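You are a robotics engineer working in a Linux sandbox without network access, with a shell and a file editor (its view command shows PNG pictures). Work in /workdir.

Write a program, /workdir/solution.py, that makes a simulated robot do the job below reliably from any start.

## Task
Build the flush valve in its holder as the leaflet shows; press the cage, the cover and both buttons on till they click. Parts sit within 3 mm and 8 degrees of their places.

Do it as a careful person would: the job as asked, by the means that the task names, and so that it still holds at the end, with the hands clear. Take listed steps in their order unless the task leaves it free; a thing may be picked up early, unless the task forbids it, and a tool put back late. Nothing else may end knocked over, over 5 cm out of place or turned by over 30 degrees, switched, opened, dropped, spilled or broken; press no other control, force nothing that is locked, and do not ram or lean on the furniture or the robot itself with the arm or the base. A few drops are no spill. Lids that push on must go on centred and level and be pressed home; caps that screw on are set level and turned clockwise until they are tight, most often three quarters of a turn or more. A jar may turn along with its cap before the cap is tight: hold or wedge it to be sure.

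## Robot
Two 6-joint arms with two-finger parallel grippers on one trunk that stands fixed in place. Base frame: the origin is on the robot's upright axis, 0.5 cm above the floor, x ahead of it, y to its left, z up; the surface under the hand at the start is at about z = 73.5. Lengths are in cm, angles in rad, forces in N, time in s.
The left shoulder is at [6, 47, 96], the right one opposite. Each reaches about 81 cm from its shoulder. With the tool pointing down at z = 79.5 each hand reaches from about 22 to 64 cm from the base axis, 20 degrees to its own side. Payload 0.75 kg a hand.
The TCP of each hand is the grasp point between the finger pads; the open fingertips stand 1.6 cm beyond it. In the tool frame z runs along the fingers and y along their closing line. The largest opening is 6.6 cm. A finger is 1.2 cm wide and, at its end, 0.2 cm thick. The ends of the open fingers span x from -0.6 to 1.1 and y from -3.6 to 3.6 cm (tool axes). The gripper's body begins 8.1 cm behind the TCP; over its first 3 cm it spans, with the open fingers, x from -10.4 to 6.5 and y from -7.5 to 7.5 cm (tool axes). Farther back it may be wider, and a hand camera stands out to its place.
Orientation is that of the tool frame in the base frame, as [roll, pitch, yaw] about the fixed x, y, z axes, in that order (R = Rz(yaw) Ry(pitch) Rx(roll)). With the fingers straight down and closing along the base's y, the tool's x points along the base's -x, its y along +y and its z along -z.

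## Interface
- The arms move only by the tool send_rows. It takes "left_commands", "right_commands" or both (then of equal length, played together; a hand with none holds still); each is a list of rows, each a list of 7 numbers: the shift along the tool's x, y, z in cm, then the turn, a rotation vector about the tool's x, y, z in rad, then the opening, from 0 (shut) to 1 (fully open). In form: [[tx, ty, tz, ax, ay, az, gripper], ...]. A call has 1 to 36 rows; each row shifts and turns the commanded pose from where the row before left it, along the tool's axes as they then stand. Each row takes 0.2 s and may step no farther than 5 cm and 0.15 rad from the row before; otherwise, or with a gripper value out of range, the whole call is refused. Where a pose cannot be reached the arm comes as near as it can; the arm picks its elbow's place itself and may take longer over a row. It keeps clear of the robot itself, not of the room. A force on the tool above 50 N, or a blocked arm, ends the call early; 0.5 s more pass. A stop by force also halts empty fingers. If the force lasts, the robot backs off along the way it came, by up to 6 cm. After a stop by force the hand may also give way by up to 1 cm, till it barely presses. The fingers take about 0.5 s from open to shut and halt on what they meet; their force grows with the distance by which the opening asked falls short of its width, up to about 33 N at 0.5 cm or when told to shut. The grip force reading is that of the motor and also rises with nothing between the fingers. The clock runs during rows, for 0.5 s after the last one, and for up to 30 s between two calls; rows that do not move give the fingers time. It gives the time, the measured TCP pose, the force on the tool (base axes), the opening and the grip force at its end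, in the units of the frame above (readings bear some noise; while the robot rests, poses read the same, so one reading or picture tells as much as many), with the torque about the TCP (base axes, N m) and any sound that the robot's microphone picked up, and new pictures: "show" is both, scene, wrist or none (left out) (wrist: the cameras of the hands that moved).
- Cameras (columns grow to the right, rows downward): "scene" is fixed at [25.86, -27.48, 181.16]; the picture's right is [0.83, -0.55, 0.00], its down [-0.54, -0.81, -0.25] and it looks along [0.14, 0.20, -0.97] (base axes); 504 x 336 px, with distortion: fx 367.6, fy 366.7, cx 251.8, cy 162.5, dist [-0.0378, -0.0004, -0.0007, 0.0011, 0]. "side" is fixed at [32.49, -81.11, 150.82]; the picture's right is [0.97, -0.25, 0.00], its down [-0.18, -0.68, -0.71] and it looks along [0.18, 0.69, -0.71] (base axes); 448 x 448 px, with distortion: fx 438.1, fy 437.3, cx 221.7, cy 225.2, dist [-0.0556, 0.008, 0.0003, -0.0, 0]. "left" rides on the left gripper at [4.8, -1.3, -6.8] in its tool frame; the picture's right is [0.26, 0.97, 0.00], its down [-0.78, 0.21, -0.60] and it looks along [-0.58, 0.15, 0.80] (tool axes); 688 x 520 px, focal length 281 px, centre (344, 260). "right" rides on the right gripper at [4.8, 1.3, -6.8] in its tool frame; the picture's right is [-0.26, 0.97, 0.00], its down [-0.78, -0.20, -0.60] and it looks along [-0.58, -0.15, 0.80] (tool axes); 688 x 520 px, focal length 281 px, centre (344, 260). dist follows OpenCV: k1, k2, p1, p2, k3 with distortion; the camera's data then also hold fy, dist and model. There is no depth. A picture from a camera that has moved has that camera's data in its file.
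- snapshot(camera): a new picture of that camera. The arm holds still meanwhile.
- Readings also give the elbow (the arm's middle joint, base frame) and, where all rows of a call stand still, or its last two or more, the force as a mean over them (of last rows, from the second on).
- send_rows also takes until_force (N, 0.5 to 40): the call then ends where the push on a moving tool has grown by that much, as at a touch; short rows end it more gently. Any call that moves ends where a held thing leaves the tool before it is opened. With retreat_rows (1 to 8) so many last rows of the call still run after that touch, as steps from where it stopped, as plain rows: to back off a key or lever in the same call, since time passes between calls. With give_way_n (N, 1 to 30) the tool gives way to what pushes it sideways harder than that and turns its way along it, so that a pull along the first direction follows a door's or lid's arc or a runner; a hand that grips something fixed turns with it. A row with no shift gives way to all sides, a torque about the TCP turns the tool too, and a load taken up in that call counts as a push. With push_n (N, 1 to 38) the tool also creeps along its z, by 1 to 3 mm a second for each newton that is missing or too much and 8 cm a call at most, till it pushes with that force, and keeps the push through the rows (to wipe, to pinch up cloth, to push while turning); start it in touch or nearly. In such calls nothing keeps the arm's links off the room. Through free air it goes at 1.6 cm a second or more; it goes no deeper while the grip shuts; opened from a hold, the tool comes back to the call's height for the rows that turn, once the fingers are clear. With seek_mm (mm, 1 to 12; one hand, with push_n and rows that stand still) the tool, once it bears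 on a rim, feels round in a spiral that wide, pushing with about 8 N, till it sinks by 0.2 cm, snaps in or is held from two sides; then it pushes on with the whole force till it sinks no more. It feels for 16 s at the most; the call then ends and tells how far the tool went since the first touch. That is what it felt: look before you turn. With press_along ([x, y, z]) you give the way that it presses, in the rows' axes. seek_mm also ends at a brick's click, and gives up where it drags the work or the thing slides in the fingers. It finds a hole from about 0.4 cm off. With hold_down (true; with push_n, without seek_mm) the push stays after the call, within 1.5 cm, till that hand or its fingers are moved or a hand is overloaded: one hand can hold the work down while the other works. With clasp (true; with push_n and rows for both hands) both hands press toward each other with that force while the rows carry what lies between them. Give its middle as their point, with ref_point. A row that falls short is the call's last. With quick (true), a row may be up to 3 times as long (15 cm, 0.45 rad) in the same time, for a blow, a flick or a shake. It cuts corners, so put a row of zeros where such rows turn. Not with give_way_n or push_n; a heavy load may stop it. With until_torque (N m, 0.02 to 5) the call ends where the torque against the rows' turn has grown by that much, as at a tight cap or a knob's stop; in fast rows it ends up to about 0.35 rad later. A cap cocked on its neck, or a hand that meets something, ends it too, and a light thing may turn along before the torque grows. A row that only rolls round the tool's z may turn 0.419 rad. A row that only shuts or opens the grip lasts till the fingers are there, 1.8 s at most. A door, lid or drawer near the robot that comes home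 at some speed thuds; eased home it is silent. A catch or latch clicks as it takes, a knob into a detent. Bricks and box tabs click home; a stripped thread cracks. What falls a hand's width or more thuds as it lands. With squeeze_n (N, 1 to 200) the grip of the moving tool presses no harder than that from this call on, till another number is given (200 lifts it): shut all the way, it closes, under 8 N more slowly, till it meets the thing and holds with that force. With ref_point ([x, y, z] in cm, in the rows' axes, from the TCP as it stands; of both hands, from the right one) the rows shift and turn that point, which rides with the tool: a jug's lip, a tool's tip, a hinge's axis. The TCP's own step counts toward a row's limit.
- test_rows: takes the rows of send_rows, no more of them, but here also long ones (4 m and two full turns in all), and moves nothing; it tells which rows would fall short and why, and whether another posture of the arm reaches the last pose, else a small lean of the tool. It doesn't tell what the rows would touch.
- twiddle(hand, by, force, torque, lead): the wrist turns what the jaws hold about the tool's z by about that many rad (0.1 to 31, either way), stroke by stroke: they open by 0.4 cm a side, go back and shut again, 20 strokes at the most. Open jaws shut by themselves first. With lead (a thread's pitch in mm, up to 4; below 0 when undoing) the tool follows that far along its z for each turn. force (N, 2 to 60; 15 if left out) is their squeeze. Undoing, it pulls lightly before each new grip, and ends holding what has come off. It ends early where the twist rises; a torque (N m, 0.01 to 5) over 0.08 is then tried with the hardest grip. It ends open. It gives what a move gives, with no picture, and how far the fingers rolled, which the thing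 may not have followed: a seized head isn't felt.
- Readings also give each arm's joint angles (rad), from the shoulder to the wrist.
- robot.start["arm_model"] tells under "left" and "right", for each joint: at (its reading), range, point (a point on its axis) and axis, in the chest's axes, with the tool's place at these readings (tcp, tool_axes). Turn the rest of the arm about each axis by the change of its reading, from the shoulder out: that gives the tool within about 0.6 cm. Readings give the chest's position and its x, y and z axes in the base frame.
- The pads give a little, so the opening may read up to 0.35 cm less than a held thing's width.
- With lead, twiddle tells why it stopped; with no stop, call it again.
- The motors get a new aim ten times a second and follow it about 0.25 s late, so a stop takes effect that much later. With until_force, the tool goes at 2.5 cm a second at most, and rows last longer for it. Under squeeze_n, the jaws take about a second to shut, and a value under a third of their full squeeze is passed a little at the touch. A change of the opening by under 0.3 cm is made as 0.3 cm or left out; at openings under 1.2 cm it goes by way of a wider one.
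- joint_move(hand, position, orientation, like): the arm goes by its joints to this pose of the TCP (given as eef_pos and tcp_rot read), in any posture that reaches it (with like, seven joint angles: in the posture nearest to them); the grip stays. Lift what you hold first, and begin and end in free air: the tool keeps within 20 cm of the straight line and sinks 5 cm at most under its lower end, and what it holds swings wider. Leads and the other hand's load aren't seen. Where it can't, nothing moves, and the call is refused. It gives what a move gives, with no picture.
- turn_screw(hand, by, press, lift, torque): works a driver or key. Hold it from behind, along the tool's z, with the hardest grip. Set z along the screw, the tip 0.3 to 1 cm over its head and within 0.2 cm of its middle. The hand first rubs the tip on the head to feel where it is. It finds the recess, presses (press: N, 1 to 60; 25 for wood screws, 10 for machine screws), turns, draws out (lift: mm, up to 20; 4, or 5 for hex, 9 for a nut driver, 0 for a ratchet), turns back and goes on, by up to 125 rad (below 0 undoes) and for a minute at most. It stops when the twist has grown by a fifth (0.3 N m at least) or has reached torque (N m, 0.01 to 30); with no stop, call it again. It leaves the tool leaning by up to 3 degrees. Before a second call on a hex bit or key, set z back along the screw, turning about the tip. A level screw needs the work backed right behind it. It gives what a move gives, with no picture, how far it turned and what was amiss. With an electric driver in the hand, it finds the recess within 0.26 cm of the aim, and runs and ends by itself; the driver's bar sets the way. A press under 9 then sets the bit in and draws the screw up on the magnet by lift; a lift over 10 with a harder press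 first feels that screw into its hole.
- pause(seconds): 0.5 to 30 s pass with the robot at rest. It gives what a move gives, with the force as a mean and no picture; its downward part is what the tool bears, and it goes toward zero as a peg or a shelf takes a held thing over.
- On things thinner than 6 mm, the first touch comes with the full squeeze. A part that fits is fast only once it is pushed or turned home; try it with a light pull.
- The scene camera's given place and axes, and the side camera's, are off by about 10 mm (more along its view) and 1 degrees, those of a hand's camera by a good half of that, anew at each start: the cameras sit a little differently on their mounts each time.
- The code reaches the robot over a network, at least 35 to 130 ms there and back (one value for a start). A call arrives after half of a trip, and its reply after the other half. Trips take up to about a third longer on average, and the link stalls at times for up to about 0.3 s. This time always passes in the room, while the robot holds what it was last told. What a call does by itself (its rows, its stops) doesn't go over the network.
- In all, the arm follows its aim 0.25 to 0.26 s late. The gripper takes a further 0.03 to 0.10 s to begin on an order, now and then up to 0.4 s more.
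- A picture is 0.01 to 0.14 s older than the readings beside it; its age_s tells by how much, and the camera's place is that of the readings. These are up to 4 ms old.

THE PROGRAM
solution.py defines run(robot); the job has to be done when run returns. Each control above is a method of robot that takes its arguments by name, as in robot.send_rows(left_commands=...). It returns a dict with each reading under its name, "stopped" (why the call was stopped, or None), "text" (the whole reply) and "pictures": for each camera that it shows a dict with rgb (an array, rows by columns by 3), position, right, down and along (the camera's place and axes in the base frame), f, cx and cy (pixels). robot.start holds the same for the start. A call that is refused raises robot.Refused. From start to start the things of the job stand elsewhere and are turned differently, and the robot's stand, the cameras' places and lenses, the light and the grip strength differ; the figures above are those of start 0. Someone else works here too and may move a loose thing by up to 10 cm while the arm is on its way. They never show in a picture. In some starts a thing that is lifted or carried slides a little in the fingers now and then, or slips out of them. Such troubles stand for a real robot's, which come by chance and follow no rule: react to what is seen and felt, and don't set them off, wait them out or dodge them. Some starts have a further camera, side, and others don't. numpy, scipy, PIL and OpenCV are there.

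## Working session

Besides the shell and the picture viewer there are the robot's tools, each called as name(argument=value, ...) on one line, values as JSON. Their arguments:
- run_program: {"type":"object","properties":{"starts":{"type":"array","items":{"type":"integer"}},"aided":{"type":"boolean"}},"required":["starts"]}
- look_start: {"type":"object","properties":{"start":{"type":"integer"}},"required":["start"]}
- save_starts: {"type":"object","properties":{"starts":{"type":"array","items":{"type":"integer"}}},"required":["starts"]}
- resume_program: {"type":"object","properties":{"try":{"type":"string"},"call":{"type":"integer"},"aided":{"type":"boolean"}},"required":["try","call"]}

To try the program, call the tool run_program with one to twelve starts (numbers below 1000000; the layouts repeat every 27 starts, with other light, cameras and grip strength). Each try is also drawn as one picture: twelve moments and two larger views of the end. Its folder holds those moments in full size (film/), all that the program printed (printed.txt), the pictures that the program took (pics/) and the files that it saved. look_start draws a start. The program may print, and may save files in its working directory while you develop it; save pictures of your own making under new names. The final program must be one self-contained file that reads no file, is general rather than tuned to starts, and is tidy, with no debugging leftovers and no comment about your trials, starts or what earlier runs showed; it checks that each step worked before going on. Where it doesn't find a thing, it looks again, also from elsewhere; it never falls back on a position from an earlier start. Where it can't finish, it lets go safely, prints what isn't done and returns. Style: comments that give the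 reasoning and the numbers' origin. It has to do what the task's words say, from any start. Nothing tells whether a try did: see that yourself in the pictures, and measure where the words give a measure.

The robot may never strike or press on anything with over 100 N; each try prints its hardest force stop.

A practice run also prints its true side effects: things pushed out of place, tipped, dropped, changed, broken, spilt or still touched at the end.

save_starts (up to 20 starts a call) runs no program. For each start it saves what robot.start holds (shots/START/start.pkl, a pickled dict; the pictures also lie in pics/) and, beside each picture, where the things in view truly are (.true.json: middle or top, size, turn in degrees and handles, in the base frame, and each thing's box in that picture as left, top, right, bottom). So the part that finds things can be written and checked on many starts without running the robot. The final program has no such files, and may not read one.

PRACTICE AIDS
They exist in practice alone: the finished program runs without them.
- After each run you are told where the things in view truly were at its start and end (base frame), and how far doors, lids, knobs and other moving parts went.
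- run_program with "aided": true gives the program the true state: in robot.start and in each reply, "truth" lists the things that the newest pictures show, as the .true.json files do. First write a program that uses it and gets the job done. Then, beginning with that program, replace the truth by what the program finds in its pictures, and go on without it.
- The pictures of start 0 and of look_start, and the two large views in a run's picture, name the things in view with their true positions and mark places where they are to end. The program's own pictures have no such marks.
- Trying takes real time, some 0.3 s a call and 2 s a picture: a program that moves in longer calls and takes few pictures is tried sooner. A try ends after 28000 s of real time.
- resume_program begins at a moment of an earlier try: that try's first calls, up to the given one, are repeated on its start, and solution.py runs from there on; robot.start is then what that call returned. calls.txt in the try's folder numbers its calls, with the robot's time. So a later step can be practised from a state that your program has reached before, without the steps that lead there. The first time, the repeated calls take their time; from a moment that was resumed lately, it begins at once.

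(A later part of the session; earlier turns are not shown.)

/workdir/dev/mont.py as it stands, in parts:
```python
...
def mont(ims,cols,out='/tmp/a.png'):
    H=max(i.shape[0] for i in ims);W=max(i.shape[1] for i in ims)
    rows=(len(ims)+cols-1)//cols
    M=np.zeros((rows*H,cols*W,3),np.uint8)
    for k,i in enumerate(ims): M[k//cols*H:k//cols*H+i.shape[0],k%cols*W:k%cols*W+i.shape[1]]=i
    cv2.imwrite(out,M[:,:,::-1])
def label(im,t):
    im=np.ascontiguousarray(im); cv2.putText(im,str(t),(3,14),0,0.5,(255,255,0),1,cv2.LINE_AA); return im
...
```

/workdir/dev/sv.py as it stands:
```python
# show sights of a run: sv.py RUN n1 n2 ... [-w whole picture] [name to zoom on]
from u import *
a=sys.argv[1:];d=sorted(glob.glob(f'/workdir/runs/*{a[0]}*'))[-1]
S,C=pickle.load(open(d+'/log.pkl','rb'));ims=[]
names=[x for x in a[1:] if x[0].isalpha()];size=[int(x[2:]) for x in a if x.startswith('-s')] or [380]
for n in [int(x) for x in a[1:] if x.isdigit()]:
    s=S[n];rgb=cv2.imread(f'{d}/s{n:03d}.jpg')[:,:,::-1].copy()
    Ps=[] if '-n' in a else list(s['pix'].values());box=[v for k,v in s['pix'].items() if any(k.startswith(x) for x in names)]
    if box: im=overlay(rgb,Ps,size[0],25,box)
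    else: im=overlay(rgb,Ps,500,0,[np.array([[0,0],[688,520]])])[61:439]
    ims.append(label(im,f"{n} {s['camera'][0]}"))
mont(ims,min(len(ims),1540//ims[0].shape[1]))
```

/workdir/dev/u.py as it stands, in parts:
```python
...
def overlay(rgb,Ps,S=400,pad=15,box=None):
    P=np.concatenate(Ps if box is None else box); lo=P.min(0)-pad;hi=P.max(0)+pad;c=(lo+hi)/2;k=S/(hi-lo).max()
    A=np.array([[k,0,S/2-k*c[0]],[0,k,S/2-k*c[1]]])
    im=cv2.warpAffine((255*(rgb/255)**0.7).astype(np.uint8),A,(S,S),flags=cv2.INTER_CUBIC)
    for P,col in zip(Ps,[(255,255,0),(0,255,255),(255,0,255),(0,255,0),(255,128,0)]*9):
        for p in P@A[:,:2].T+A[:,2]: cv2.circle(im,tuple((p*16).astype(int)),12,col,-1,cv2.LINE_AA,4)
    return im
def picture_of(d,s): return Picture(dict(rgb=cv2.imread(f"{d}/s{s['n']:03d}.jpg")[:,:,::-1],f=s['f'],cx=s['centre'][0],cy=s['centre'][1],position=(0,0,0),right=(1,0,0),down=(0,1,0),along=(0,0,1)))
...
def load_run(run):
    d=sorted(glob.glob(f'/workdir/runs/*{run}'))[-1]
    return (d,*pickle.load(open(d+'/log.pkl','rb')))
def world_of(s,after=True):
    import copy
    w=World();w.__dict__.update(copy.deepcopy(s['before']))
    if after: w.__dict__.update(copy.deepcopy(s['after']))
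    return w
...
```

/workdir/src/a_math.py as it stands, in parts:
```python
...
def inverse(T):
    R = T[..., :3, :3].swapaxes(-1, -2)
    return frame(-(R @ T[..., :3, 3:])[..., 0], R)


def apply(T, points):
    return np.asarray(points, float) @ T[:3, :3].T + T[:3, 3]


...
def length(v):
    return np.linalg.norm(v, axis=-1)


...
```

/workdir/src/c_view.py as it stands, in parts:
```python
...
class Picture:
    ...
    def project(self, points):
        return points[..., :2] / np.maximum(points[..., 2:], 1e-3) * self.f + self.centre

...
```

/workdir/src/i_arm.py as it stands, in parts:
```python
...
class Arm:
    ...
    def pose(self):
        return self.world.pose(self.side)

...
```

run_program(starts=[392,393,394,395,396,397,398,399,400,401,402,403], aided=true)

```text
start 392: the program ran to its end; ended at 976 s after 678 calls; force stops 0; side effects: none; picture: runs/039_start392/film.png
truly, at the start (base frame, cm): tank gasket middle [47.3, 20.6, 74.3], turned 43.0 degrees; valve seat middle [55.3, 38.5, 79.6], turned 18.0 degrees; valve seal middle [41.6, 48.7, 74.4], turned -78.0 degrees; lift tube middle [30.2, 18.0, 77.4], turned -71.0 degrees; green float middle [34.8, 8.7, 74.8], turned 17.0 degrees; blue float middle [55.6, 11.3, 75.2], turned 19.0 degrees; overflow pipe middle [53.2, -14.9, 79.7], turned -67.0 degrees; overflow funnel middle [44.1, -34.0, 75.2], turned 65.0 degrees; valve cage middle [62.5, -24.3, 76.4], turned 27.0 degrees; top cover middle [41.6, -11.0, 75.0], turned -5.0 degrees; big button middle [19.6, -10.5, 74.5], turned 141.0 degrees; small button middle [29.6, -17.2, 74.5], turned 82.0 degrees
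truly, at the end (base frame, cm): tank gasket middle [47.4, 9.6, 77.6], turned 61.0 degrees; valve seat middle [47.3, 7.7, 81.7], turned -93.0 degrees; valve seal middle [47.4, 9.6, 79.7], turned -81.0 degrees; lift tube middle [47.4, 9.6, 83.1], turned -1.0 degrees; green float middle [47.4, 9.6, 81.7], turned 89.0 degrees; blue float middle [47.5, 9.6, 84.0], turned 31.0 degrees; overflow pipe middle [47.2, 4.5, 84.5], turned -89.0 degrees; overflow funnel middle [47.2, 4.5, 90.5], turned 162.0 degrees; valve cage middle [47.4, 9.6, 83.0], turned -133.0 degrees; top cover middle [47.3, 7.6, 87.9], turned -93.0 degrees; big button middle [47.5, 10.5, 89.0], turned -93.0 degrees; small button middle [47.4, 8.3, 89.0], turned 87.0 degrees
The valve is built.
678 sim 976.00 real 2047.24 pictures 240

start 393: the program ran to its end; ended at 872 s after 635 calls; force stops 0; side effects: none; picture: runs/039_start393/film.png
truly, at the start (base frame, cm): tank gasket middle [62.0, 16.0, 74.7], turned -55.0 degrees; valve seat middle [56.4, 43.4, 79.7], turned 138.0 degrees; valve seal middle [44.5, 58.7, 74.8], turned 18.0 degrees; lift tube middle [49.8, 29.9, 77.7], turned -8.0 degrees; green float middle [39.2, 50.7, 75.2], turned 123.0 degrees; blue float middle [44.4, 37.4, 75.6], turned 112.0 degrees; overflow pipe middle [52.9, 1.4, 79.9], turned -62.0 degrees; overflow funnel middle [51.6, -22.5, 75.6], turned 32.0 degrees; valve cage middle [30.9, 19.6, 76.7], turned 143.0 degrees; top cover middle [37.0, -10.4, 75.3], turned -102.0 degrees; big button middle [66.3, -28.4, 74.9], turned 18.0 degrees; small button middle [40.7, 2.9, 74.9], turned -126.0 degrees; valve leaflet middle [79.4, 26.5, 87.1], turned -86.0 degrees
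truly, at the end (base frame, cm): tank gasket middle [49.8, 15.8, 77.9], turned -64.0 degrees; valve seat middle [50.0, 13.9, 81.8], turned -83.0 degrees; valve seal middle [49.9, 15.7, 79.9], turned -44.0 degrees; lift tube middle [49.8, 15.7, 83.2], turned -172.0 degrees; green float middle [49.8, 15.7, 81.8], turned -153.0 degrees; blue float middle [49.9, 15.7, 84.0], turned 36.0 degrees; overflow pipe middle [50.4, 10.9, 84.5], turned 14.0 degrees; overflow funnel middle [50.4, 10.9, 90.3], turned -47.0 degrees; valve cage middle [49.8, 15.7, 83.1], turned 52.0 degrees; top cover middle [50.1, 13.8, 87.8], turned -83.0 degrees; big button middle [49.7, 16.6, 88.9], turned -83.0 degrees; small button middle [50.0, 14.5, 88.9], turned -84.0 degrees
The valve is built.
635 sim 872.30 real 1703.64 pictures 222

start 394: the program ran to its end; ended at 916 s after 666 calls; force stops 0; side effects: none; picture: runs/039_start394/film.png
truly, at the start (base frame, cm): tank gasket middle [34.0, 29.2, 74.1], turned 155.0 degrees; valve seat middle [32.8, 11.9, 79.4], turned -47.0 degrees; valve seal middle [68.6, 30.9, 74.2], turned 160.0 degrees; lift tube middle [55.9, 31.6, 77.2], turned -7.0 degrees; green float middle [45.7, 19.2, 74.6], turned -164.0 degrees; blue float middle [41.4, 36.1, 75.0], turned -157.0 degrees; overflow pipe middle [67.5, -17.1, 79.6], turned -54.0 degrees; overflow funnel middle [49.2, -8.5, 75.0], turned 4.0 degrees; valve cage middle [60.5, -41.4, 76.2], turned 120.0 degrees; top cover middle [41.1, -32.3, 74.8], turned 161.0 degrees; big button middle [48.3, -19.8, 74.3], turned -110.0 degrees; small button middle [40.1, -15.0, 74.3], turned -6.0 degrees
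truly, at the end (base frame, cm): tank gasket middle [47.4, 5.4, 77.4], turned -128.0 degrees; valve seat middle [47.6, 3.5, 81.5], turned -84.0 degrees; valve seal middle [47.4, 5.4, 79.6], turned 93.0 degrees; lift tube middle [47.4, 5.3, 83.0], turned 6.0 degrees; green float middle [47.4, 5.3, 81.5], turned 130.0 degrees; blue float middle [47.3, 5.4, 83.9], turned 125.0 degrees; overflow pipe middle [48.0, 0.4, 84.3], turned -17.0 degrees; overflow funnel middle [48.0, 0.5, 90.4], turned -72.0 degrees; valve cage middle [47.4, 5.4, 82.9], turned -129.0 degrees; top cover middle [47.6, 3.4, 87.8], turned -83.0 degrees; big button middle [47.3, 6.3, 88.9], turned -83.0 degrees; small button middle [47.5, 4.1, 88.9], turned 97.0 degrees
The valve is built.
666 sim 915.70 real 1732.25 pictures 235

start 395: the program ran to its end; ended at 922 s after 652 calls; force stops 0; side effects: none; picture: runs/039_start395/film.png
truly, at the start (base frame, cm): tank gasket middle [56.6, -8.1, 73.5], turned -142.0 degrees; valve seat middle [37.3, 24.9, 78.6], turned -147.0 degrees; valve seal middle [27.7, -4.6, 73.6], turned 172.0 degrees; lift tube middle [33.1, 36.8, 76.5], turned -138.0 degrees; green float middle [47.6, 12.3, 74.0], turned 6.0 degrees; blue float middle [70.6, 30.1, 74.4], turned -174.0 degrees; overflow pipe middle [49.2, -22.9, 78.8], turned -52.0 degrees; overflow funnel middle [59.0, -20.9, 74.4], turned 24.0 degrees; valve cage middle [71.9, -30.1, 75.5], turned -42.0 degrees; top cover middle [40.7, -6.1, 74.1], turned 74.0 degrees; big button middle [59.2, -36.9, 73.7], turned 80.0 degrees; small button middle [28.9, -21.3, 73.7], turned 116.0 degrees
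truly, at the end (base frame, cm): tank gasket middle [52.9, 4.2, 76.7], turned -93.0 degrees; valve seat middle [53.0, 2.3, 80.6], turned -86.0 degrees; valve seal middle [52.9, 4.2, 78.7], turned -126.0 degrees; lift tube middle [52.9, 4.2, 82.1], turned 133.0 degrees; green float middle [52.9, 4.3, 80.7], turned 37.0 degrees; blue float middle [52.9, 4.2, 82.9], turned 102.0 degrees; overflow pipe middle [53.2, -0.7, 83.4], turned 100.0 degrees; overflow funnel middle [53.3, -0.7, 89.3], turned 125.0 degrees; valve cage middle [52.9, 4.2, 82.0], turned -130.0 degrees; top cover middle [53.1, 2.2, 86.7], turned -86.0 degrees; big button middle [52.8, 5.1, 87.8], turned 95.0 degrees; small button middle [53.0, 2.9, 87.8], turned 96.0 degrees
The valve is built.
652 sim 922.30 real 1800.96 pictures 224

start 396: the program ran to its end; ended at 893 s after 641 calls; force stops 0; side effects: none; picture: runs/039_start396/film.png
truly, at the start (base frame, cm): tank gasket middle [44.0, -15.7, 74.3], turned -126.0 degrees; valve seat middle [66.7, 28.7, 79.4], turned -106.0 degrees; valve seal middle [54.8, 11.2, 74.4], turned 30.0 degrees; lift tube middle [36.4, 14.6, 77.3], turned 73.0 degrees; green float middle [64.0, 9.2, 74.8], turned 116.0 degrees; blue float middle [51.0, 36.6, 75.2], turned -15.0 degrees; overflow pipe middle [57.5, -22.9, 79.6], turned -69.0 degrees; overflow funnel middle [30.1, -19.4, 75.2], turned 22.0 degrees; valve cage middle [54.4, -14.4, 76.3], turned -58.0 degrees; top cover middle [38.3, 3.7, 74.9], turned 71.0 degrees; big button middle [32.6, -25.6, 74.5], turned -175.0 degrees; small button middle [36.4, -32.5, 74.5], turned -90.0 degrees
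truly, at the end (base frame, cm): tank gasket middle [52.9, 2.3, 77.5], turned -27.0 degrees; valve seat middle [52.8, 0.4, 81.5], turned -94.0 degrees; valve seal middle [52.9, 2.3, 79.6], turned 42.0 degrees; lift tube middle [52.9, 2.3, 82.9], turned 125.0 degrees; green float middle [52.9, 2.3, 81.5], turned 99.0 degrees; blue float middle [52.9, 2.4, 83.8], turned -24.0 degrees; overflow pipe middle [52.5, -2.6, 84.3], turned -62.0 degrees; overflow funnel middle [52.5, -2.6, 90.2], turned -17.0 degrees; valve cage middle [52.9, 2.3, 82.8], turned 129.0 degrees; top cover middle [52.7, 0.3, 87.6], turned -95.0 degrees; big button middle [53.0, 3.2, 88.7], turned 86.0 degrees; small button middle [52.8, 1.1, 88.7], turned -97.0 degrees
The valve is built.
641 sim 892.50 real 1700.46 pictures 222

start 397: the program ran to its end; ended at 854 s after 603 calls; force stops 0; side effects: none; picture: runs/039_start397/film.png
truly, at the start (base frame, cm): tank gasket middle [39.2, 7.9, 74.7], turned -20.0 degrees; valve seat middle [27.9, 28.3, 79.9], turned -156.0 degrees; valve seal middle [39.1, 16.9, 74.8], turned -69.0 degrees; lift tube middle [60.0, 35.0, 77.8], turned -21.0 degrees; green float middle [58.2, 21.0, 75.2], turned 44.0 degrees; blue float middle [49.4, 14.1, 75.6], turned -72.0 degrees; overflow pipe middle [48.3, -21.9, 80.1], turned -59.0 degrees; overflow funnel middle [38.2, -14.7, 75.6], turned -174.0 degrees; valve cage middle [55.1, -13.5, 76.7], turned 25.0 degrees; top cover middle [67.6, -39.9, 75.3], turned 78.0 degrees; big button middle [56.6, -27.8, 74.9], turned -59.0 degrees; small button middle [40.1, -4.3, 74.9], turned -155.0 degrees
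truly, at the end (base frame, cm): tank gasket middle [50.9, 4.0, 78.0], turned -84.0 degrees; valve seat middle [51.2, 2.1, 82.0], turned -84.0 degrees; valve seal middle [50.9, 3.9, 80.0], turned -30.0 degrees; lift tube middle [50.9, 4.0, 83.5], turned -16.0 degrees; green float middle [50.9, 3.9, 82.1], turned 60.0 degrees; blue float middle [50.9, 3.9, 84.4], turned -18.0 degrees; overflow pipe middle [51.5, -1.0, 84.8], turned -56.0 degrees; overflow funnel middle [51.5, -1.0, 90.9], turned 153.0 degrees; valve cage middle [51.0, 4.0, 83.4], turned -130.0 degrees; top cover middle [51.2, 2.0, 88.3], turned -84.0 degrees; big button middle [50.9, 4.9, 89.4], turned -84.0 degrees; small button middle [51.1, 2.7, 89.4], turned -85.0 degrees
The valve is built.
603 sim 854.10 real 1459.63 pictures 220

start 398: the program ran to its end; ended at 913 s after 631 calls; force stops 0; side effects: none; picture: runs/039_start398/film.png
truly, at the start (base frame, cm): tank gasket middle [34.1, 6.1, 74.2], turned -33.0 degrees; valve seat middle [57.6, 30.1, 79.4], turned 112.0 degrees; valve seal middle [61.5, -7.5, 74.3], turned 46.0 degrees; lift tube middle [38.9, -5.6, 77.3], turned -137.0 degrees; green float middle [41.9, 16.8, 74.7], turned 39.0 degrees; blue float middle [44.5, 6.9, 75.1], turned 161.0 degrees; overflow pipe middle [59.9, -33.2, 79.6], turned -114.0 degrees; overflow funnel middle [45.8, -31.1, 75.1], turned 46.0 degrees; valve cage middle [57.5, -23.5, 76.2], turned -142.0 degrees; top cover middle [32.4, -28.9, 74.8], turned -87.0 degrees; big button middle [40.9, -21.1, 74.4], turned 84.0 degrees; small button middle [37.8, -13.3, 74.4], turned 122.0 degrees
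truly, at the end (base frame, cm): tank gasket middle [49.3, -5.5, 77.5], turned -48.0 degrees; valve seat middle [49.2, -7.4, 81.5], turned -94.0 degrees; valve seal middle [49.3, -5.5, 79.5], turned 107.0 degrees; lift tube middle [49.3, -5.6, 82.9], turned -64.0 degrees; green float middle [49.3, -5.6, 81.5], turned 85.0 degrees; blue float middle [49.4, -5.6, 83.8], turned 162.0 degrees; overflow pipe middle [49.0, -10.5, 84.3], turned -67.0 degrees; overflow funnel middle [49.0, -10.5, 90.3], turned -12.0 degrees; valve cage middle [49.3, -5.6, 82.8], turned -48.0 degrees; top cover middle [49.2, -7.6, 87.7], turned -93.0 degrees; big button middle [49.4, -4.6, 88.8], turned 87.0 degrees; small button middle [49.2, -6.8, 88.8], turned -94.0 degrees
The valve is built.
631 sim 912.50 real 1714.32 pictures 225

start 399: the program ran to its end; ended at 1072 s after 745 calls; force stops 0; side effects: none; picture: runs/039_start399/film.png
truly, at the start (base frame, cm): tank gasket middle [60.0, 32.8, 74.7], turned 127.0 degrees; valve seat middle [27.7, 23.3, 79.8], turned -116.0 degrees; valve seal middle [32.9, 41.4, 74.8], turned 31.0 degrees; lift tube middle [48.5, 22.6, 77.7], turned -152.0 degrees; green float middle [77.7, 33.4, 75.2], turned 169.0 degrees; blue float middle [54.4, 44.5, 75.6], turned -73.0 degrees; overflow pipe middle [46.9, -10.2, 80.0], turned -119.0 degrees; overflow funnel middle [36.1, 12.6, 75.6], turned 14.0 degrees; valve cage middle [62.9, -5.1, 76.7], turned 47.0 degrees; top cover middle [54.2, -34.8, 75.4], turned -74.0 degrees; big button middle [31.7, -18.2, 74.9], turned -14.0 degrees; small button middle [53.1, -6.9, 74.9], turned -110.0 degrees
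truly, at the end (base frame, cm): tank gasket middle [50.9, 8.3, 77.9], turned 39.0 degrees; valve seat middle [50.8, 6.4, 81.9], turned -92.0 degrees; valve seal middle [50.8, 8.3, 80.0], turned 55.0 degrees; lift tube middle [50.8, 8.3, 83.3], turned 74.0 degrees; green float middle [50.8, 8.3, 81.9], turned 102.0 degrees; blue float middle [50.8, 8.3, 84.2], turned 162.0 degrees; overflow pipe middle [50.7, 3.4, 84.6], turned -147.0 degrees; overflow funnel middle [50.7, 3.4, 90.5], turned -17.0 degrees; valve cage middle [50.9, 8.3, 83.2], turned -138.0 degrees; top cover middle [50.8, 6.3, 87.9], turned -93.0 degrees; big button middle [50.9, 9.2, 89.0], turned -93.0 degrees; small button middle [50.8, 7.1, 89.0], turned -93.0 degrees
The valve is built.
745 sim 1072.40 real 2247.61 pictures 247

start 400: the program ran to its end; ended at 300 s after 172 calls; force stops 0; side effects: none; picture: runs/039_start400/film.png
truly, at the start (base frame, cm): tank gasket middle [41.4, 10.0, 74.5], turned 172.0 degrees; valve seat middle [41.2, 28.1, 79.7], turned -97.0 degrees; valve seal middle [65.7, -7.2, 74.6], turned -145.0 degrees; lift tube middle [44.5, 18.6, 77.6], turned 89.0 degrees; green float middle [53.8, 24.7, 75.0], turned -105.0 degrees; blue float middle [53.5, 36.7, 75.4], turned 68.0 degrees; overflow pipe middle [48.2, -27.7, 79.9], turned -59.0 degrees; overflow funnel middle [41.9, -17.8, 75.4], turned 126.0 degrees; valve cage middle [62.1, 11.8, 76.5], turned -134.0 degrees; top cover middle [36.9, -5.8, 75.2], turned 128.0 degrees; big button middle [45.6, -42.2, 74.7], turned 61.0 degrees; small button middle [59.9, -6.5, 74.7], turned 14.0 degrees
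truly, at the end (base frame, cm): tank gasket middle [51.6, 4.0, 77.8], turned 117.0 degrees; valve seat middle [51.8, 2.1, 81.8], turned -85.0 degrees; valve seal middle [59.0, -5.0, 75.3], turned -174.0 degrees; lift tube middle [44.5, 18.6, 77.6], turned 89.0 degrees; green float middle [53.8, 24.7, 75.0], turned -105.0 degrees; blue float middle [53.5, 36.7, 75.4], turned 68.0 degrees; overflow pipe middle [48.2, -27.7, 79.9], turned -59.0 degrees; overflow funnel middle [41.9, -17.8, 75.4], turned 126.0 degrees; valve cage middle [62.1, 11.8, 76.5], turned -134.0 degrees; top cover middle [36.9, -5.8, 75.2], turned 128.0 degrees; big button middle [45.6, -42.2, 74.7], turned 61.0 degrees; small button middle [59.7, -7.0, 74.7], turned 20.0 degrees
seal: the right arm fell short (stopped in row 6 (right hand): the held thing left the tool; the commanded pose is now the measured one)
seal: it is nowhere to be seen
Not fitted: seal, tube, green float, blue float, cage, pipe, cover, funnel, big button, small button
172 sim 300.20 real 408.02 pictures 92

start 401: the program ran to its end; ended at 910 s after 655 calls; force stops 0; side effects: none; picture: runs/039_start401/film.png
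truly, at the start (base frame, cm): tank gasket middle [39.2, 31.4, 74.7], turned 109.0 degrees; valve seat middle [55.4, 46.0, 79.8], turned -148.0 degrees; valve seal middle [39.5, 49.5, 74.8], turned -39.0 degrees; lift tube middle [58.4, 21.1, 77.7], turned 3.0 degrees; green float middle [48.4, -0.9, 75.2], turned 29.0 degrees; blue float middle [59.3, 35.6, 75.6], turned -161.0 degrees; overflow pipe middle [60.3, -8.1, 80.0], turned -106.0 degrees; overflow funnel middle [60.4, -27.2, 75.6], turned 109.0 degrees; valve cage middle [31.8, 11.4, 76.7], turned -138.0 degrees; top cover middle [45.7, -13.5, 75.3], turned 77.0 degrees; big button middle [64.5, 5.9, 74.9], turned -73.0 degrees; small button middle [60.6, -16.1, 74.9], turned 163.0 degrees
truly, at the end (base frame, cm): tank gasket middle [52.0, 13.3, 77.9], turned -133.0 degrees; valve seat middle [52.0, 11.4, 81.9], turned -91.0 degrees; valve seal middle [52.0, 13.2, 79.9], turned -27.0 degrees; lift tube middle [52.0, 13.2, 83.3], turned -2.0 degrees; green float middle [52.0, 13.2, 81.9], turned -73.0 degrees; blue float middle [52.0, 13.1, 84.1], turned 122.0 degrees; overflow pipe middle [52.0, 8.3, 84.6], turned -14.0 degrees; overflow funnel middle [51.9, 8.3, 90.5], turned 72.0 degrees; valve cage middle [52.0, 13.2, 83.2], turned 44.0 degrees; top cover middle [52.0, 11.3, 87.9], turned -91.0 degrees; big button middle [52.1, 14.1, 89.0], turned -92.0 degrees; small button middle [52.0, 12.0, 89.0], turned 89.0 degrees
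The valve is built.
655 sim 909.70 real 1647.47 pictures 225

start 402: the program ran to its end; ended at 895 s after 628 calls; force stops 0; side effects: none; picture: runs/039_start402/film.png
truly, at the start (base frame, cm): tank gasket middle [30.2, 12.1, 74.2], turned -13.0 degrees; valve seat middle [48.6, 34.5, 79.4], turned -60.0 degrees; valve seal middle [59.0, 11.9, 74.2], turned -11.0 degrees; lift tube middle [60.6, 5.8, 77.3], turned 17.0 degrees; green float middle [47.2, 44.1, 74.6], turned 19.0 degrees; blue float middle [40.4, 16.1, 75.0], turned 91.0 degrees; overflow pipe middle [66.7, -22.5, 79.6], turned -66.0 degrees; overflow funnel middle [61.6, -35.4, 75.0], turned -3.0 degrees; valve cage middle [50.5, -40.0, 76.2], turned -152.0 degrees; top cover middle [52.4, -25.7, 74.8], turned 80.0 degrees; big button middle [55.0, -14.0, 74.4], turned 112.0 degrees; small button middle [44.3, -34.6, 74.4], turned -20.0 degrees; valve leaflet middle [75.4, 7.4, 87.5], turned -86.0 degrees
truly, at the end (base frame, cm): tank gasket middle [51.1, 3.2, 77.5], turned 93.0 degrees; valve seat middle [51.2, 1.3, 81.6], turned -87.0 degrees; valve seal middle [51.1, 3.2, 79.6], turned -22.0 degrees; lift tube middle [51.1, 3.2, 83.1], turned 4.0 degrees; green float middle [51.1, 3.3, 81.6], turned -95.0 degrees; blue float middle [51.0, 3.3, 83.9], turned 21.0 degrees; overflow pipe middle [51.4, -1.9, 84.4], turned 36.0 degrees; overflow funnel middle [51.3, -1.9, 90.6], turned 66.0 degrees; valve cage middle [51.0, 3.2, 83.0], turned -131.0 degrees; top cover middle [51.2, 1.1, 87.9], turned -86.0 degrees; big button middle [51.0, 4.1, 89.0], turned 95.0 degrees; small button middle [51.1, 1.9, 89.0], turned -86.0 degrees
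seat: it doesn't show clearly in the hand
The valve is built.
628 sim 894.50 real 1636.67 pictures 233

start 403: the program ran to its end; ended at 816 s after 598 calls; force stops 0; side effects: none; picture: runs/039_start403/film.png
truly, at the start (base frame, cm): tank gasket middle [43.9, 19.4, 74.1], turned 178.0 degrees; valve seat middle [69.6, 43.9, 79.2], turned 89.0 degrees; valve seal middle [39.9, 9.0, 74.2], turned -4.0 degrees; lift tube middle [46.5, 37.2, 77.1], turned 155.0 degrees; green float middle [62.0, 16.6, 74.6], turned 98.0 degrees; blue float middle [36.4, 39.4, 74.9], turned -13.0 degrees; overflow pipe middle [55.0, -16.4, 79.4], turned -103.0 degrees; overflow funnel middle [62.5, -13.0, 74.9], turned 91.0 degrees; valve cage middle [32.9, 7.0, 76.1], turned 47.0 degrees; top cover middle [54.0, -4.4, 74.7], turned 99.0 degrees; big button middle [63.3, -20.8, 74.3], turned 92.0 degrees; small button middle [45.0, -9.6, 74.3], turned 112.0 degrees
truly, at the end (base frame, cm): tank gasket middle [49.8, 11.3, 77.3], turned -175.0 degrees; valve seat middle [50.0, 9.4, 81.3], turned -83.0 degrees; valve seal middle [49.8, 11.3, 79.3], turned -20.0 degrees; lift tube middle [49.8, 11.3, 82.7], turned -175.0 degrees; green float middle [49.9, 11.3, 81.3], turned 66.0 degrees; blue float middle [49.9, 11.3, 83.6], turned -105.0 degrees; overflow pipe middle [50.4, 6.4, 84.0], turned -116.0 degrees; overflow funnel middle [50.4, 6.4, 90.0], turned 133.0 degrees; valve cage middle [49.8, 11.3, 82.6], turned 52.0 degrees; top cover middle [50.1, 9.3, 87.4], turned -83.0 degrees; big button middle [49.7, 12.2, 88.5], turned 99.0 degrees; small button middle [50.0, 10.1, 88.5], turned 95.0 degrees
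The valve is built.
598 sim 816.40 real 1502.70 pictures 214
```

```bash
cd /workdir && W=150 dev/lg 039_start400 95 200 'aim|settle' | head -90
```

```text
99 #61 r 3
100 gap 1.29 expected 1.70 8.00
102 #62 r 2 seal:0.52/1.6
102 in hand change [1.6 0.7 0.7 0.7 -1.7 0.1] 1.29
104 !! {'stopped': 'stopped in row 6 (right hand): the held thing left the tool; the commanded pose is now the measured one', 'stopped in row 6 (right
104 SETBACK seal the right arm fell short (stopped in row 6 (right hand): the held thing left the tool; the commanded pose is now the measured one)
110 #63 r 5 seal:0.31/2.8 small button:0.35/1.8
113 #64 l 6 seal:0.09/0.1 small button:0.42/2.3
115 #65 l 2
117 #66 r 0
119 #67 l 10
122 #68 r 10
124 #69 l 1
126 #70 r 2
128 #71 l 10 seal:0.10/0.4
130 #72 r 10 seal:0.11/0.7
132 #73 l 7
134 #74 r 5
136 #75 l 5 gasket:0.35/0.8 seal:0.14/0.7 small button:0.33/1.3
138 #76 r 7 gasket:0.35/0.5 seal:0.11/1.3
140 #77 l 5
142 #78 r 5
144 #79 l 10 seal:0.19/0.8
146 #80 r 10 seal:0.13/1.5
148 #81 r 7 seal:0.18/2.7
151 #82 l 3 gasket:0.42/2.1 seal:0.26/2.6 small button:0.40/1.9
153 #83 l 0
155 #84 r 7 seal:0.22/2.9
157 #85 l 3
159 #86 l 3
161 #87 r 1
163 #88 l 1
165 #89 l 1
169 #90 l 3
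170 #91 r 6 gasket:0.34/1.5 small button:0.33/1.4
170 choose [4.7 4.7 4.1 4.1 3.6 2.1 1.6 2.2 2.2 2.4 1.9 2. 2.3 2.6 2.8 2.9 2.8 2.5 2.4 1.7 2.1 2. 1.9]
170 choose [2.4 2.5 2.5 2.6 2.6 2.6 2.6 2.5 2.2 1.8 2.5 2.5 2.1 1.7 2.4 2.6 2.2 3.5 2.7 2.3 2. 2. 2.3 2.3 2.2 2.1 2.5 2.2 2.3 3. 2. 2.4 2. 2.6 2. 2.6]
170 placed [0. 4.9] [0.9 -1.8 -7.2 -8.5 -3.9 -0.3]
172 sim 300.20 real 408.02 pictures 92
```

```bash
cd /workdir && dev/py dev/sv.py 039_start400 63 64 75 76 81 82 84 90 seal -s380
```

```text
(no output)
```

View /tmp/a.png

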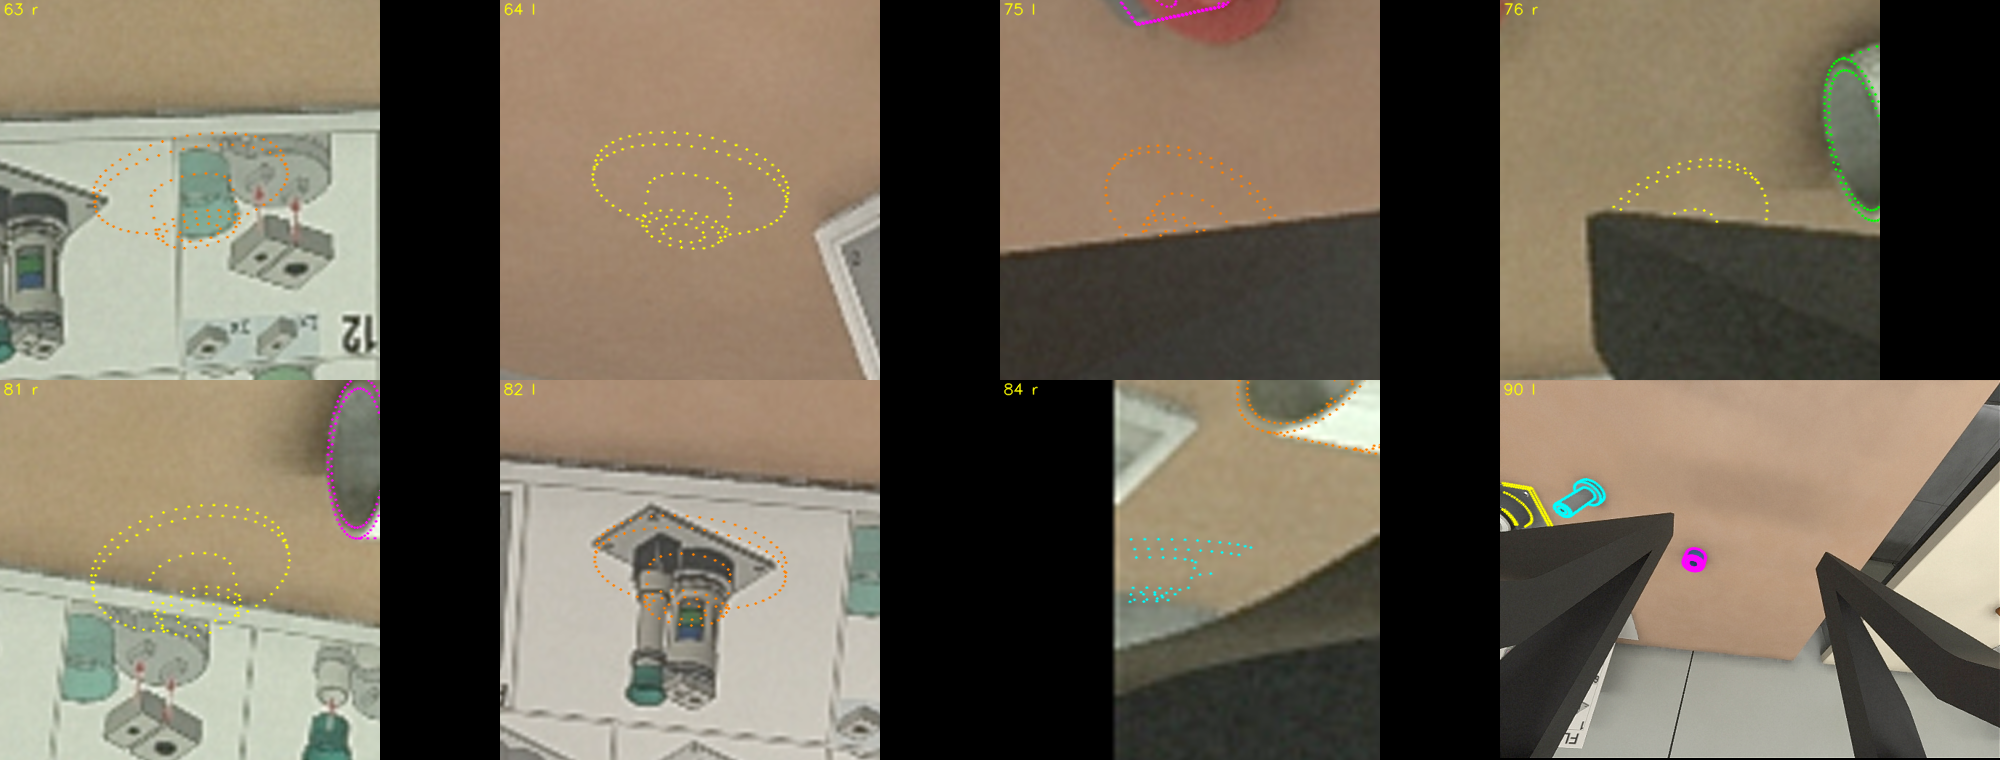

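```bash
cd /workdir && cat src/e_parts.py
```

```text
from d_robot import *  #DEV


# ---------------------------------------------------------------------------
# The kit. The proportions were measured in close-up pictures; its actual size
# is one common scale that the program measures anew. Each part's frame has z
# along the valve's axis, from the part's foot, and x toward the overflow pipe.
# ---------------------------------------------------------------------------
WHITE, GREY, CHROME = (190, 190, 182), (115, 115, 122), (120, 120, 115)
# Where along x the overflow pipe stands, and the cover's lugs for the big and the small button.
PIPE_X = 5.15
LUGS = (-0.94, 1.29)


def button(half_width, dot):
    """A box with a bevelled top. The dot on it and the pocket below stand proud, so that their edges count."""
    xs, ys = np.outer((half_width, 1.66), (-1, 1))
    bevel = np.array([0.07, -0.07])
    return Shape(CHROME, [(0, ring(0, dot, 1.3, 1.43))],
                 [block(xs, ys, (0, 1.29)), block(xs, ys, (1.29, 1.39), tuple(xs + bevel), tuple(ys + bevel)),
                  block((-0.46, 0.46), (-0.93, 0.93), (-0.001, 0.1))], spacing=0.15, shiny=True)


SHAPES = {
    "holder": Shape(
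        (60, 60, 64), [(0, [(2.23, 0.6), (3.43, 0.6), (3.43, 3.65), (3.15, 3.65), (3.15, 3.33), (2.23, 3.33)])],
        [block((-5.61, 9.58), (-4.62, 4.62), (0, 0.6)), block((3.93, 6.47), (-2.15, 2.15), (0.6, 4.31))]
        + [block((4.3, 6.1), (1.72, 2.17), (4.31, 5.21), top_ys=(2.08, 2.17)) * (1, side, 1) for side in (1, -1)],
        spacing=0.35, shiny=True),
    "gasket": Shape((28, 28, 28), [(0, ring(2.23, 2.97, 0, 0.8))]),
    "seat": Shape(
        WHITE,
        [(0, [(1.79, 0), (2.08, 0), (2.08, 2.19), (2.97, 2.19), (2.97, 2.59), (2.16, 2.59), (2.16, 3.06),
              (2.01, 3.23), (1.79, 3.23)]),
         (0, [(0, 2.61), (0.39, 2.61), (0.39, 11.45), (0.2, 11.67), (0, 11.67)]),
         (PIPE_X, [(0, 2.24), (1.68, 2.24), (1.68, 4.67), (1.33, 4.67), (1.33, 2.65), (0, 2.65)])],
        [block((2.74, 3.75), (-0.96, 0.96), (2.17, 3.27)), block((-0.1, 0.1), (-1.8, 1.8), (1.81, 2.61))]),
    "seal": Shape((150, 40, 35), [(0, [(0.45, 0), (2.07, 0), (2.07, 0.27), (0.88, 0.27), (0.88, 1.11),
                                       (0.78, 1.21), (0.45, 1.21)])]),
    "tube": Shape(GREY, [(0, [(0.95, 0), (1.98, 0), (1.98, 1.09), (1.08, 1.09), (1.08, 7.12), (0.94, 7.26),
                              (0.45, 7.26), (0.45, 1.0), (0.95, 1.0)])]),
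    "green float": Shape((45, 120, 60), [(0, ring(1.14, 2.08, 0, 1.98, 0.13))]),
    "blue float": Shape((45, 85, 165), [(0, ring(1.14, 2.08, 0, 2.74, 0.13))]),
    "cage": Shape(
        WHITE, [(0, ring(2.23, 2.58, 0, 1.37)), (0, ring(2.23, 2.58, 6.14, 9.06))],
        [block((2.21, 2.50), (-0.60, 0.60), (1.27, 6.23), yaw=yaw * DEG) for yaw in (45, 135, 225, 315)]),
    "pipe": Shape(WHITE, [(0, ring(1.08, 1.28, 0, 12.08))]),
    "cover": Shape(
        GREY,
        [(0, [(0, 0), (2.16, 0), (2.16, 0.69), (2.65, 0.69), (2.65, 1.47), (2.56, 1.59), (0, 1.59)]),
         (PIPE_X, ring(1.37, 1.72, 0.81, 1.59))],
        [block((2.30, 3.73), (-0.88, 0.88), (0.81, 1.56))]
        + [block((x - 0.31, x + 0.31), (-0.79, 0.79), (1.59, 2.28), (x - 0.20, x + 0.20)) for x in LUGS]),
    "funnel": Shape((35, 135, 130), [(0, [(1.40, 0), (1.56, 0), (1.56, 1.44), (2.07, 2.75), (1.81, 2.75),
                                          (1.29, 1.40), (1.08, 1.40), (1.08, 1.18), (1.40, 1.18)])]),
    "big button": button(1.15, 0.64),
    "small button": button(0.71, 0.34),
}

# Grips are tried from all these sides of a part and at all these tilts to its axis.
AZIMUTHS, TILTS = np.meshgrid(np.arange(0, 360, 10) * DEG, np.arange(-180, 180, 5) * DEG, indexing="ij")
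# Fingers that are to press on a part's top are first lined up this high over it.
HOVER = 0.35


class Part:
    """What the leaflet and the part's shape say about handling it.

    host, place: the part that locates it, and where its origin lies in that part's frame.
    entries: heights above its place at which it meets a lead-in, from the top down.
    guide: the part that it meets first, if that one may stand a little off its host's axis.
    grips: heights and half widths at which the pads take it from its head's side and from its foot's.
    half_length: a box's half width along y.
    wall: how far from its axis it is taken, if it is too soft to be taken across.
    fit: whether it is "loose", "tight" or "clicks"; bite: how deep in a lead-in it is sure to be in.
    top: the x and z at which it can be pressed from above, and half the fingers' gap for that.
    folds: how many times it looks the same in a turn (0: round); reversible: also upside down.
    """

    def __init__(self, name, host, place, entries, *grips, folds=0, reversible=False, fit="loose",
                 bite=0.45, wall=0.0, half_length=0.0, guide=None, rubber=False, top=None):
        self.name, self.shape, self.host, self.entries = name, SHAPES[name], host, entries
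        self.place = np.array([place[0], 0.0, place[1]])
        heights, half_widths = (np.where(np.abs(TILTS) < 92 * DEG, *ends) for ends in zip(grips[0], grips[-1]))
        self.grip_points, self.boxy = np.multiply.outer(heights, UP), half_length > 0
        # Every second tilt takes the wall on the other side.
        self.aside = np.outer((-1) ** np.arange(TILTS.shape[1]), (0, wall, 0))
        across_box = np.round(half_widths * np.abs(np.sin(AZIMUTHS)) + half_length * np.abs(np.cos(AZIMUTHS)), 2)
        self.half_widths = across_box if self.boxy else half_widths
        self.askew, self.slant = self.boxy * np.round(np.abs(wrap(AZIMUTHS, 90 * DEG)), 2), 0.0
        self.folds, self.reversible, self.rubber, self.top = folds, reversible, rubber, top
        self.tight, self.clicks, self.bite = fit != "loose", fit == "clicks", bite
        # Lightly held rubber is pushed by the fingers' lowest corners, and cocks unless these lie on
        # its axis (at 45 degrees). Best of all, at 80 degrees, the fingers' edges lie flat on it.
        self.cocking = (rubber and self.tight) * ~np.isclose(TILTS, 80 * DEG) * (1.5 + 4 * np.abs(TILTS - 45 * DEG))
        # The point that has to meet the guide's axis.
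        self.guide, self.nose = guide, np.array([PIPE_X * (guide == "pipe"), 0, 0])
        self.spins = np.linspace(0, 2 * np.pi, folds or 24, endpoint=False)
        # A mostly round part matches a picture fairly well at any of these turns from the true one.
        self.false_spins = frame(R=rot_z(np.arange(15, 360 // folds if folds and not self.boxy else 0, 15) * DEG))
        # So does the long, smooth pipe at any of these shifts along itself.
        self.false_shifts = frame(np.outer(0.4 * np.arange(-6, 7) if name == "pipe" else (), UP))
        self.carrier = "holder" if host == "holder" else "seat"

    def turned_like(self, T, other):
        """The pose T, turned as near to another as leaves the part looking the same."""
        yaw = yaw_of(inverse(T) @ other)
        return T @ frame(R=rot_z(yaw - (wrap(yaw, 2 * np.pi / self.folds) if self.folds else 0)))

    def from_above(self):
        """A twin whose grips are ways to press it: with the tips on a solid top, with level edges across a ring."""
        x, z, half_gap = self.top
        twin = Part(self.name, self.host, self.place[::2], self.entries, (z + HOVER, half_gap))
        twin.grip_points[..., 0] = x
        point, tilts = (EDGE, [80]) if half_gap else (TIP, range(5, 50))
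        twin.aside, twin.cocking = PAD - point, np.where(np.isin(np.round(TILTS / DEG), tilts), 0, np.inf)
        return twin

    def makeshifts(self):
        """Twins whose grips only serve to fetch it from an awkward spot: with the very tips, and on a slant.

        At more than 15 degrees the lower finger would meet the table beside a flat part.
        """
        twins = [copy.copy(self), copy.copy(self)]
        for twin, slant in zip(twins, (15, -15)):
            twin.slant, twin.askew = slant * DEG, self.askew + 2
            twin.aside, twin.half_widths = self.aside - 0.3 * UP, self.half_widths + 0.3
        return twins

    def rests(self):
        """The turns that lay it on each face it can rest on, upright first; its axis leans toward x."""
        points = self.shape.points - self.shape.skin.mean(0)
        faces = ConvexHull(points).equations
        downs = [-UP]
        for face in faces[np.argsort(-faces[:, 3])] if self.host else ():
            down = face[:3] * (1, 1, -1 if self.reversible and face[2] > 0 else 1)
            # It rests on a face of its hull if tipping it a little, whichever way, doesn't lower its middle.
            tipped = rot_z(np.arange(12) * 30 * DEG) @ rot_y(10 * DEG)[2] @ swing(UP, face[:3]).T
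            stable = np.all((points @ tipped.T).max(0) > -face[3] - 0.02)
            alike = rot_z(np.linspace(0, 2 * np.pi, (self.folds or 36) + 1)) @ down
            if stable and np.max(alike @ np.transpose(downs)) < np.cos(15 * DEG):
                downs.append(down)
        turns = [swing(down, -UP) for down in downs]
        return [R if abs(R[2, 2]) > 0.999 else rot_z(-np.arctan2(R[1, 2], R[0, 2])) @ R for R in turns]

    def attitudes(self, step):
        """For each face that it can rest on, its turns at every step of yaw that makes it look different."""
        for rest in self.rests:
            folds = (self.folds or 360) if abs(rest[2, 2]) > 0.999 else 1 + self.reversible
            yield rot_z(np.arange(0, 2 * np.pi / folds - 1e-6, step)) @ rest

    def resting(self, R, spot, scale):
        """Its pose when it lies on the table turned by R, with its middle over a spot."""
        middle = R @ self.shape.middle * scale
        return frame((*(spot[:2] - middle[:2]), -scale * np.min(self.shape.points @ R[2])), R)


# In the leaflet's order. Places and entries follow from stacking the shapes above; grips lie
# high enough for the fingers to clear the part's neighbours once it is home.
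PARTS = {part.name: part for part in (
    Part("holder", None, (0, 0), (), (0, 0), folds=1),
    Part("gasket", "holder", (0, 3.5), (0.3,), (0.95, 0.4), reversible=True, wall=2.57, rubber=True),
    Part("seat", "holder", (0, 2.19), (2.15, 1.15), (7.0, 0.39), (0.9, 2.08), folds=1, guide="gasket"),
    Part("seal", "seat", (0, 3.27), (8.4,), (1.23, 0.88), (0.1, 2.07), fit="tight", bite=0.15, rubber=True),
    Part("tube", "seat", (0, 3.68), (7.05,), (5.0, 1.08), (0.55, 1.98)),
    Part("green float", "tube", (0, 1.12), (6.15,), (1.3, 2.08), reversible=True),
    Part("blue float", "tube", (0, 3.11), (4.15,), (1.8, 2.08), reversible=True),
    Part("cage", "seat", (0, 2.61), (6.9, 0.7), (7.7, 2.57), (0.7, 2.57), folds=4, fit="clicks",
         guide="blue float", top=(0, 9.06, 1.98)),
    Part("pipe", "seat", (PIPE_X, 2.6), (2.07,), (7.5, 1.28), reversible=True, fit="tight", top=(0, 12.08, 0.83)),
    Part("cover", "cage", (0, 8.39), (2.87, 0.67), (1.4, 2.65), (1.0, 2.65), folds=1, fit="clicks",
         guide="pipe", top=(np.mean(LUGS), 1.59, 0)),
    Part("funnel", "pipe", (0, 10.92), (1.16,), (2.6, 2.08), (0.6, 1.56), top=(0, 2.75, 1.56)),
    Part("big button", "cover", (LUGS[0], 1.58), (0.68,), (1.0, 1.15), (0.45, 1.15), folds=2, fit="clicks",
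         half_length=1.66, top=(0, 1.4, 0)),
    Part("small button", "cover", (LUGS[1], 1.58), (0.68,), (1.0, 0.71), (0.45, 0.71), folds=2, fit="clicks",
         half_length=1.66, top=(0, 1.4, 0)))}
STEPS = list(PARTS.values())[1:]
```

```bash
cd /workdir && cat > /tmp/m.py <<'E'
from u import *
d,S,C=load_run('039_start400')
ims=[]
for n in range(63,92):
    s=S[n];w=world_of(s);pic=picture_of(d,s)
    p=apply(inverse(w.pose(s['camera'])),np.array([59,-5,1.]))
    uv=pic.project(p[None])[0]
    if p[2]>0 and 0<uv[0]<688 and 0<uv[1]<520:
        r=7*pic.f/p[2]
        ims.append(label(overlay(pic.rgb,[],300,0,[np.array([uv-r,uv+r])]),f"{n} {length(p):.0f}"))
mont(ims,5)
print(S[-1]['truth']['valve seal'],S[-1]['truth']['small button'])
E
dev/py /tmp/m.py
```

```text
{'name': 'valve seal', 'centre': [59.0, -5.0, 75.3], 'size': [3.9, 3.9, 1.2], 'yaw': -174.0, 'tilt': 33, 'foot_top_z': [74.0, 76.7]} {'name': 'small button', 'centre': [59.7, -7.0, 74.7], 'size': [1.4, 3.2, 1.3], 'yaw': 20.0, 'tilt': 0, 'foot_top_z': [74.1, 75.4]}
```

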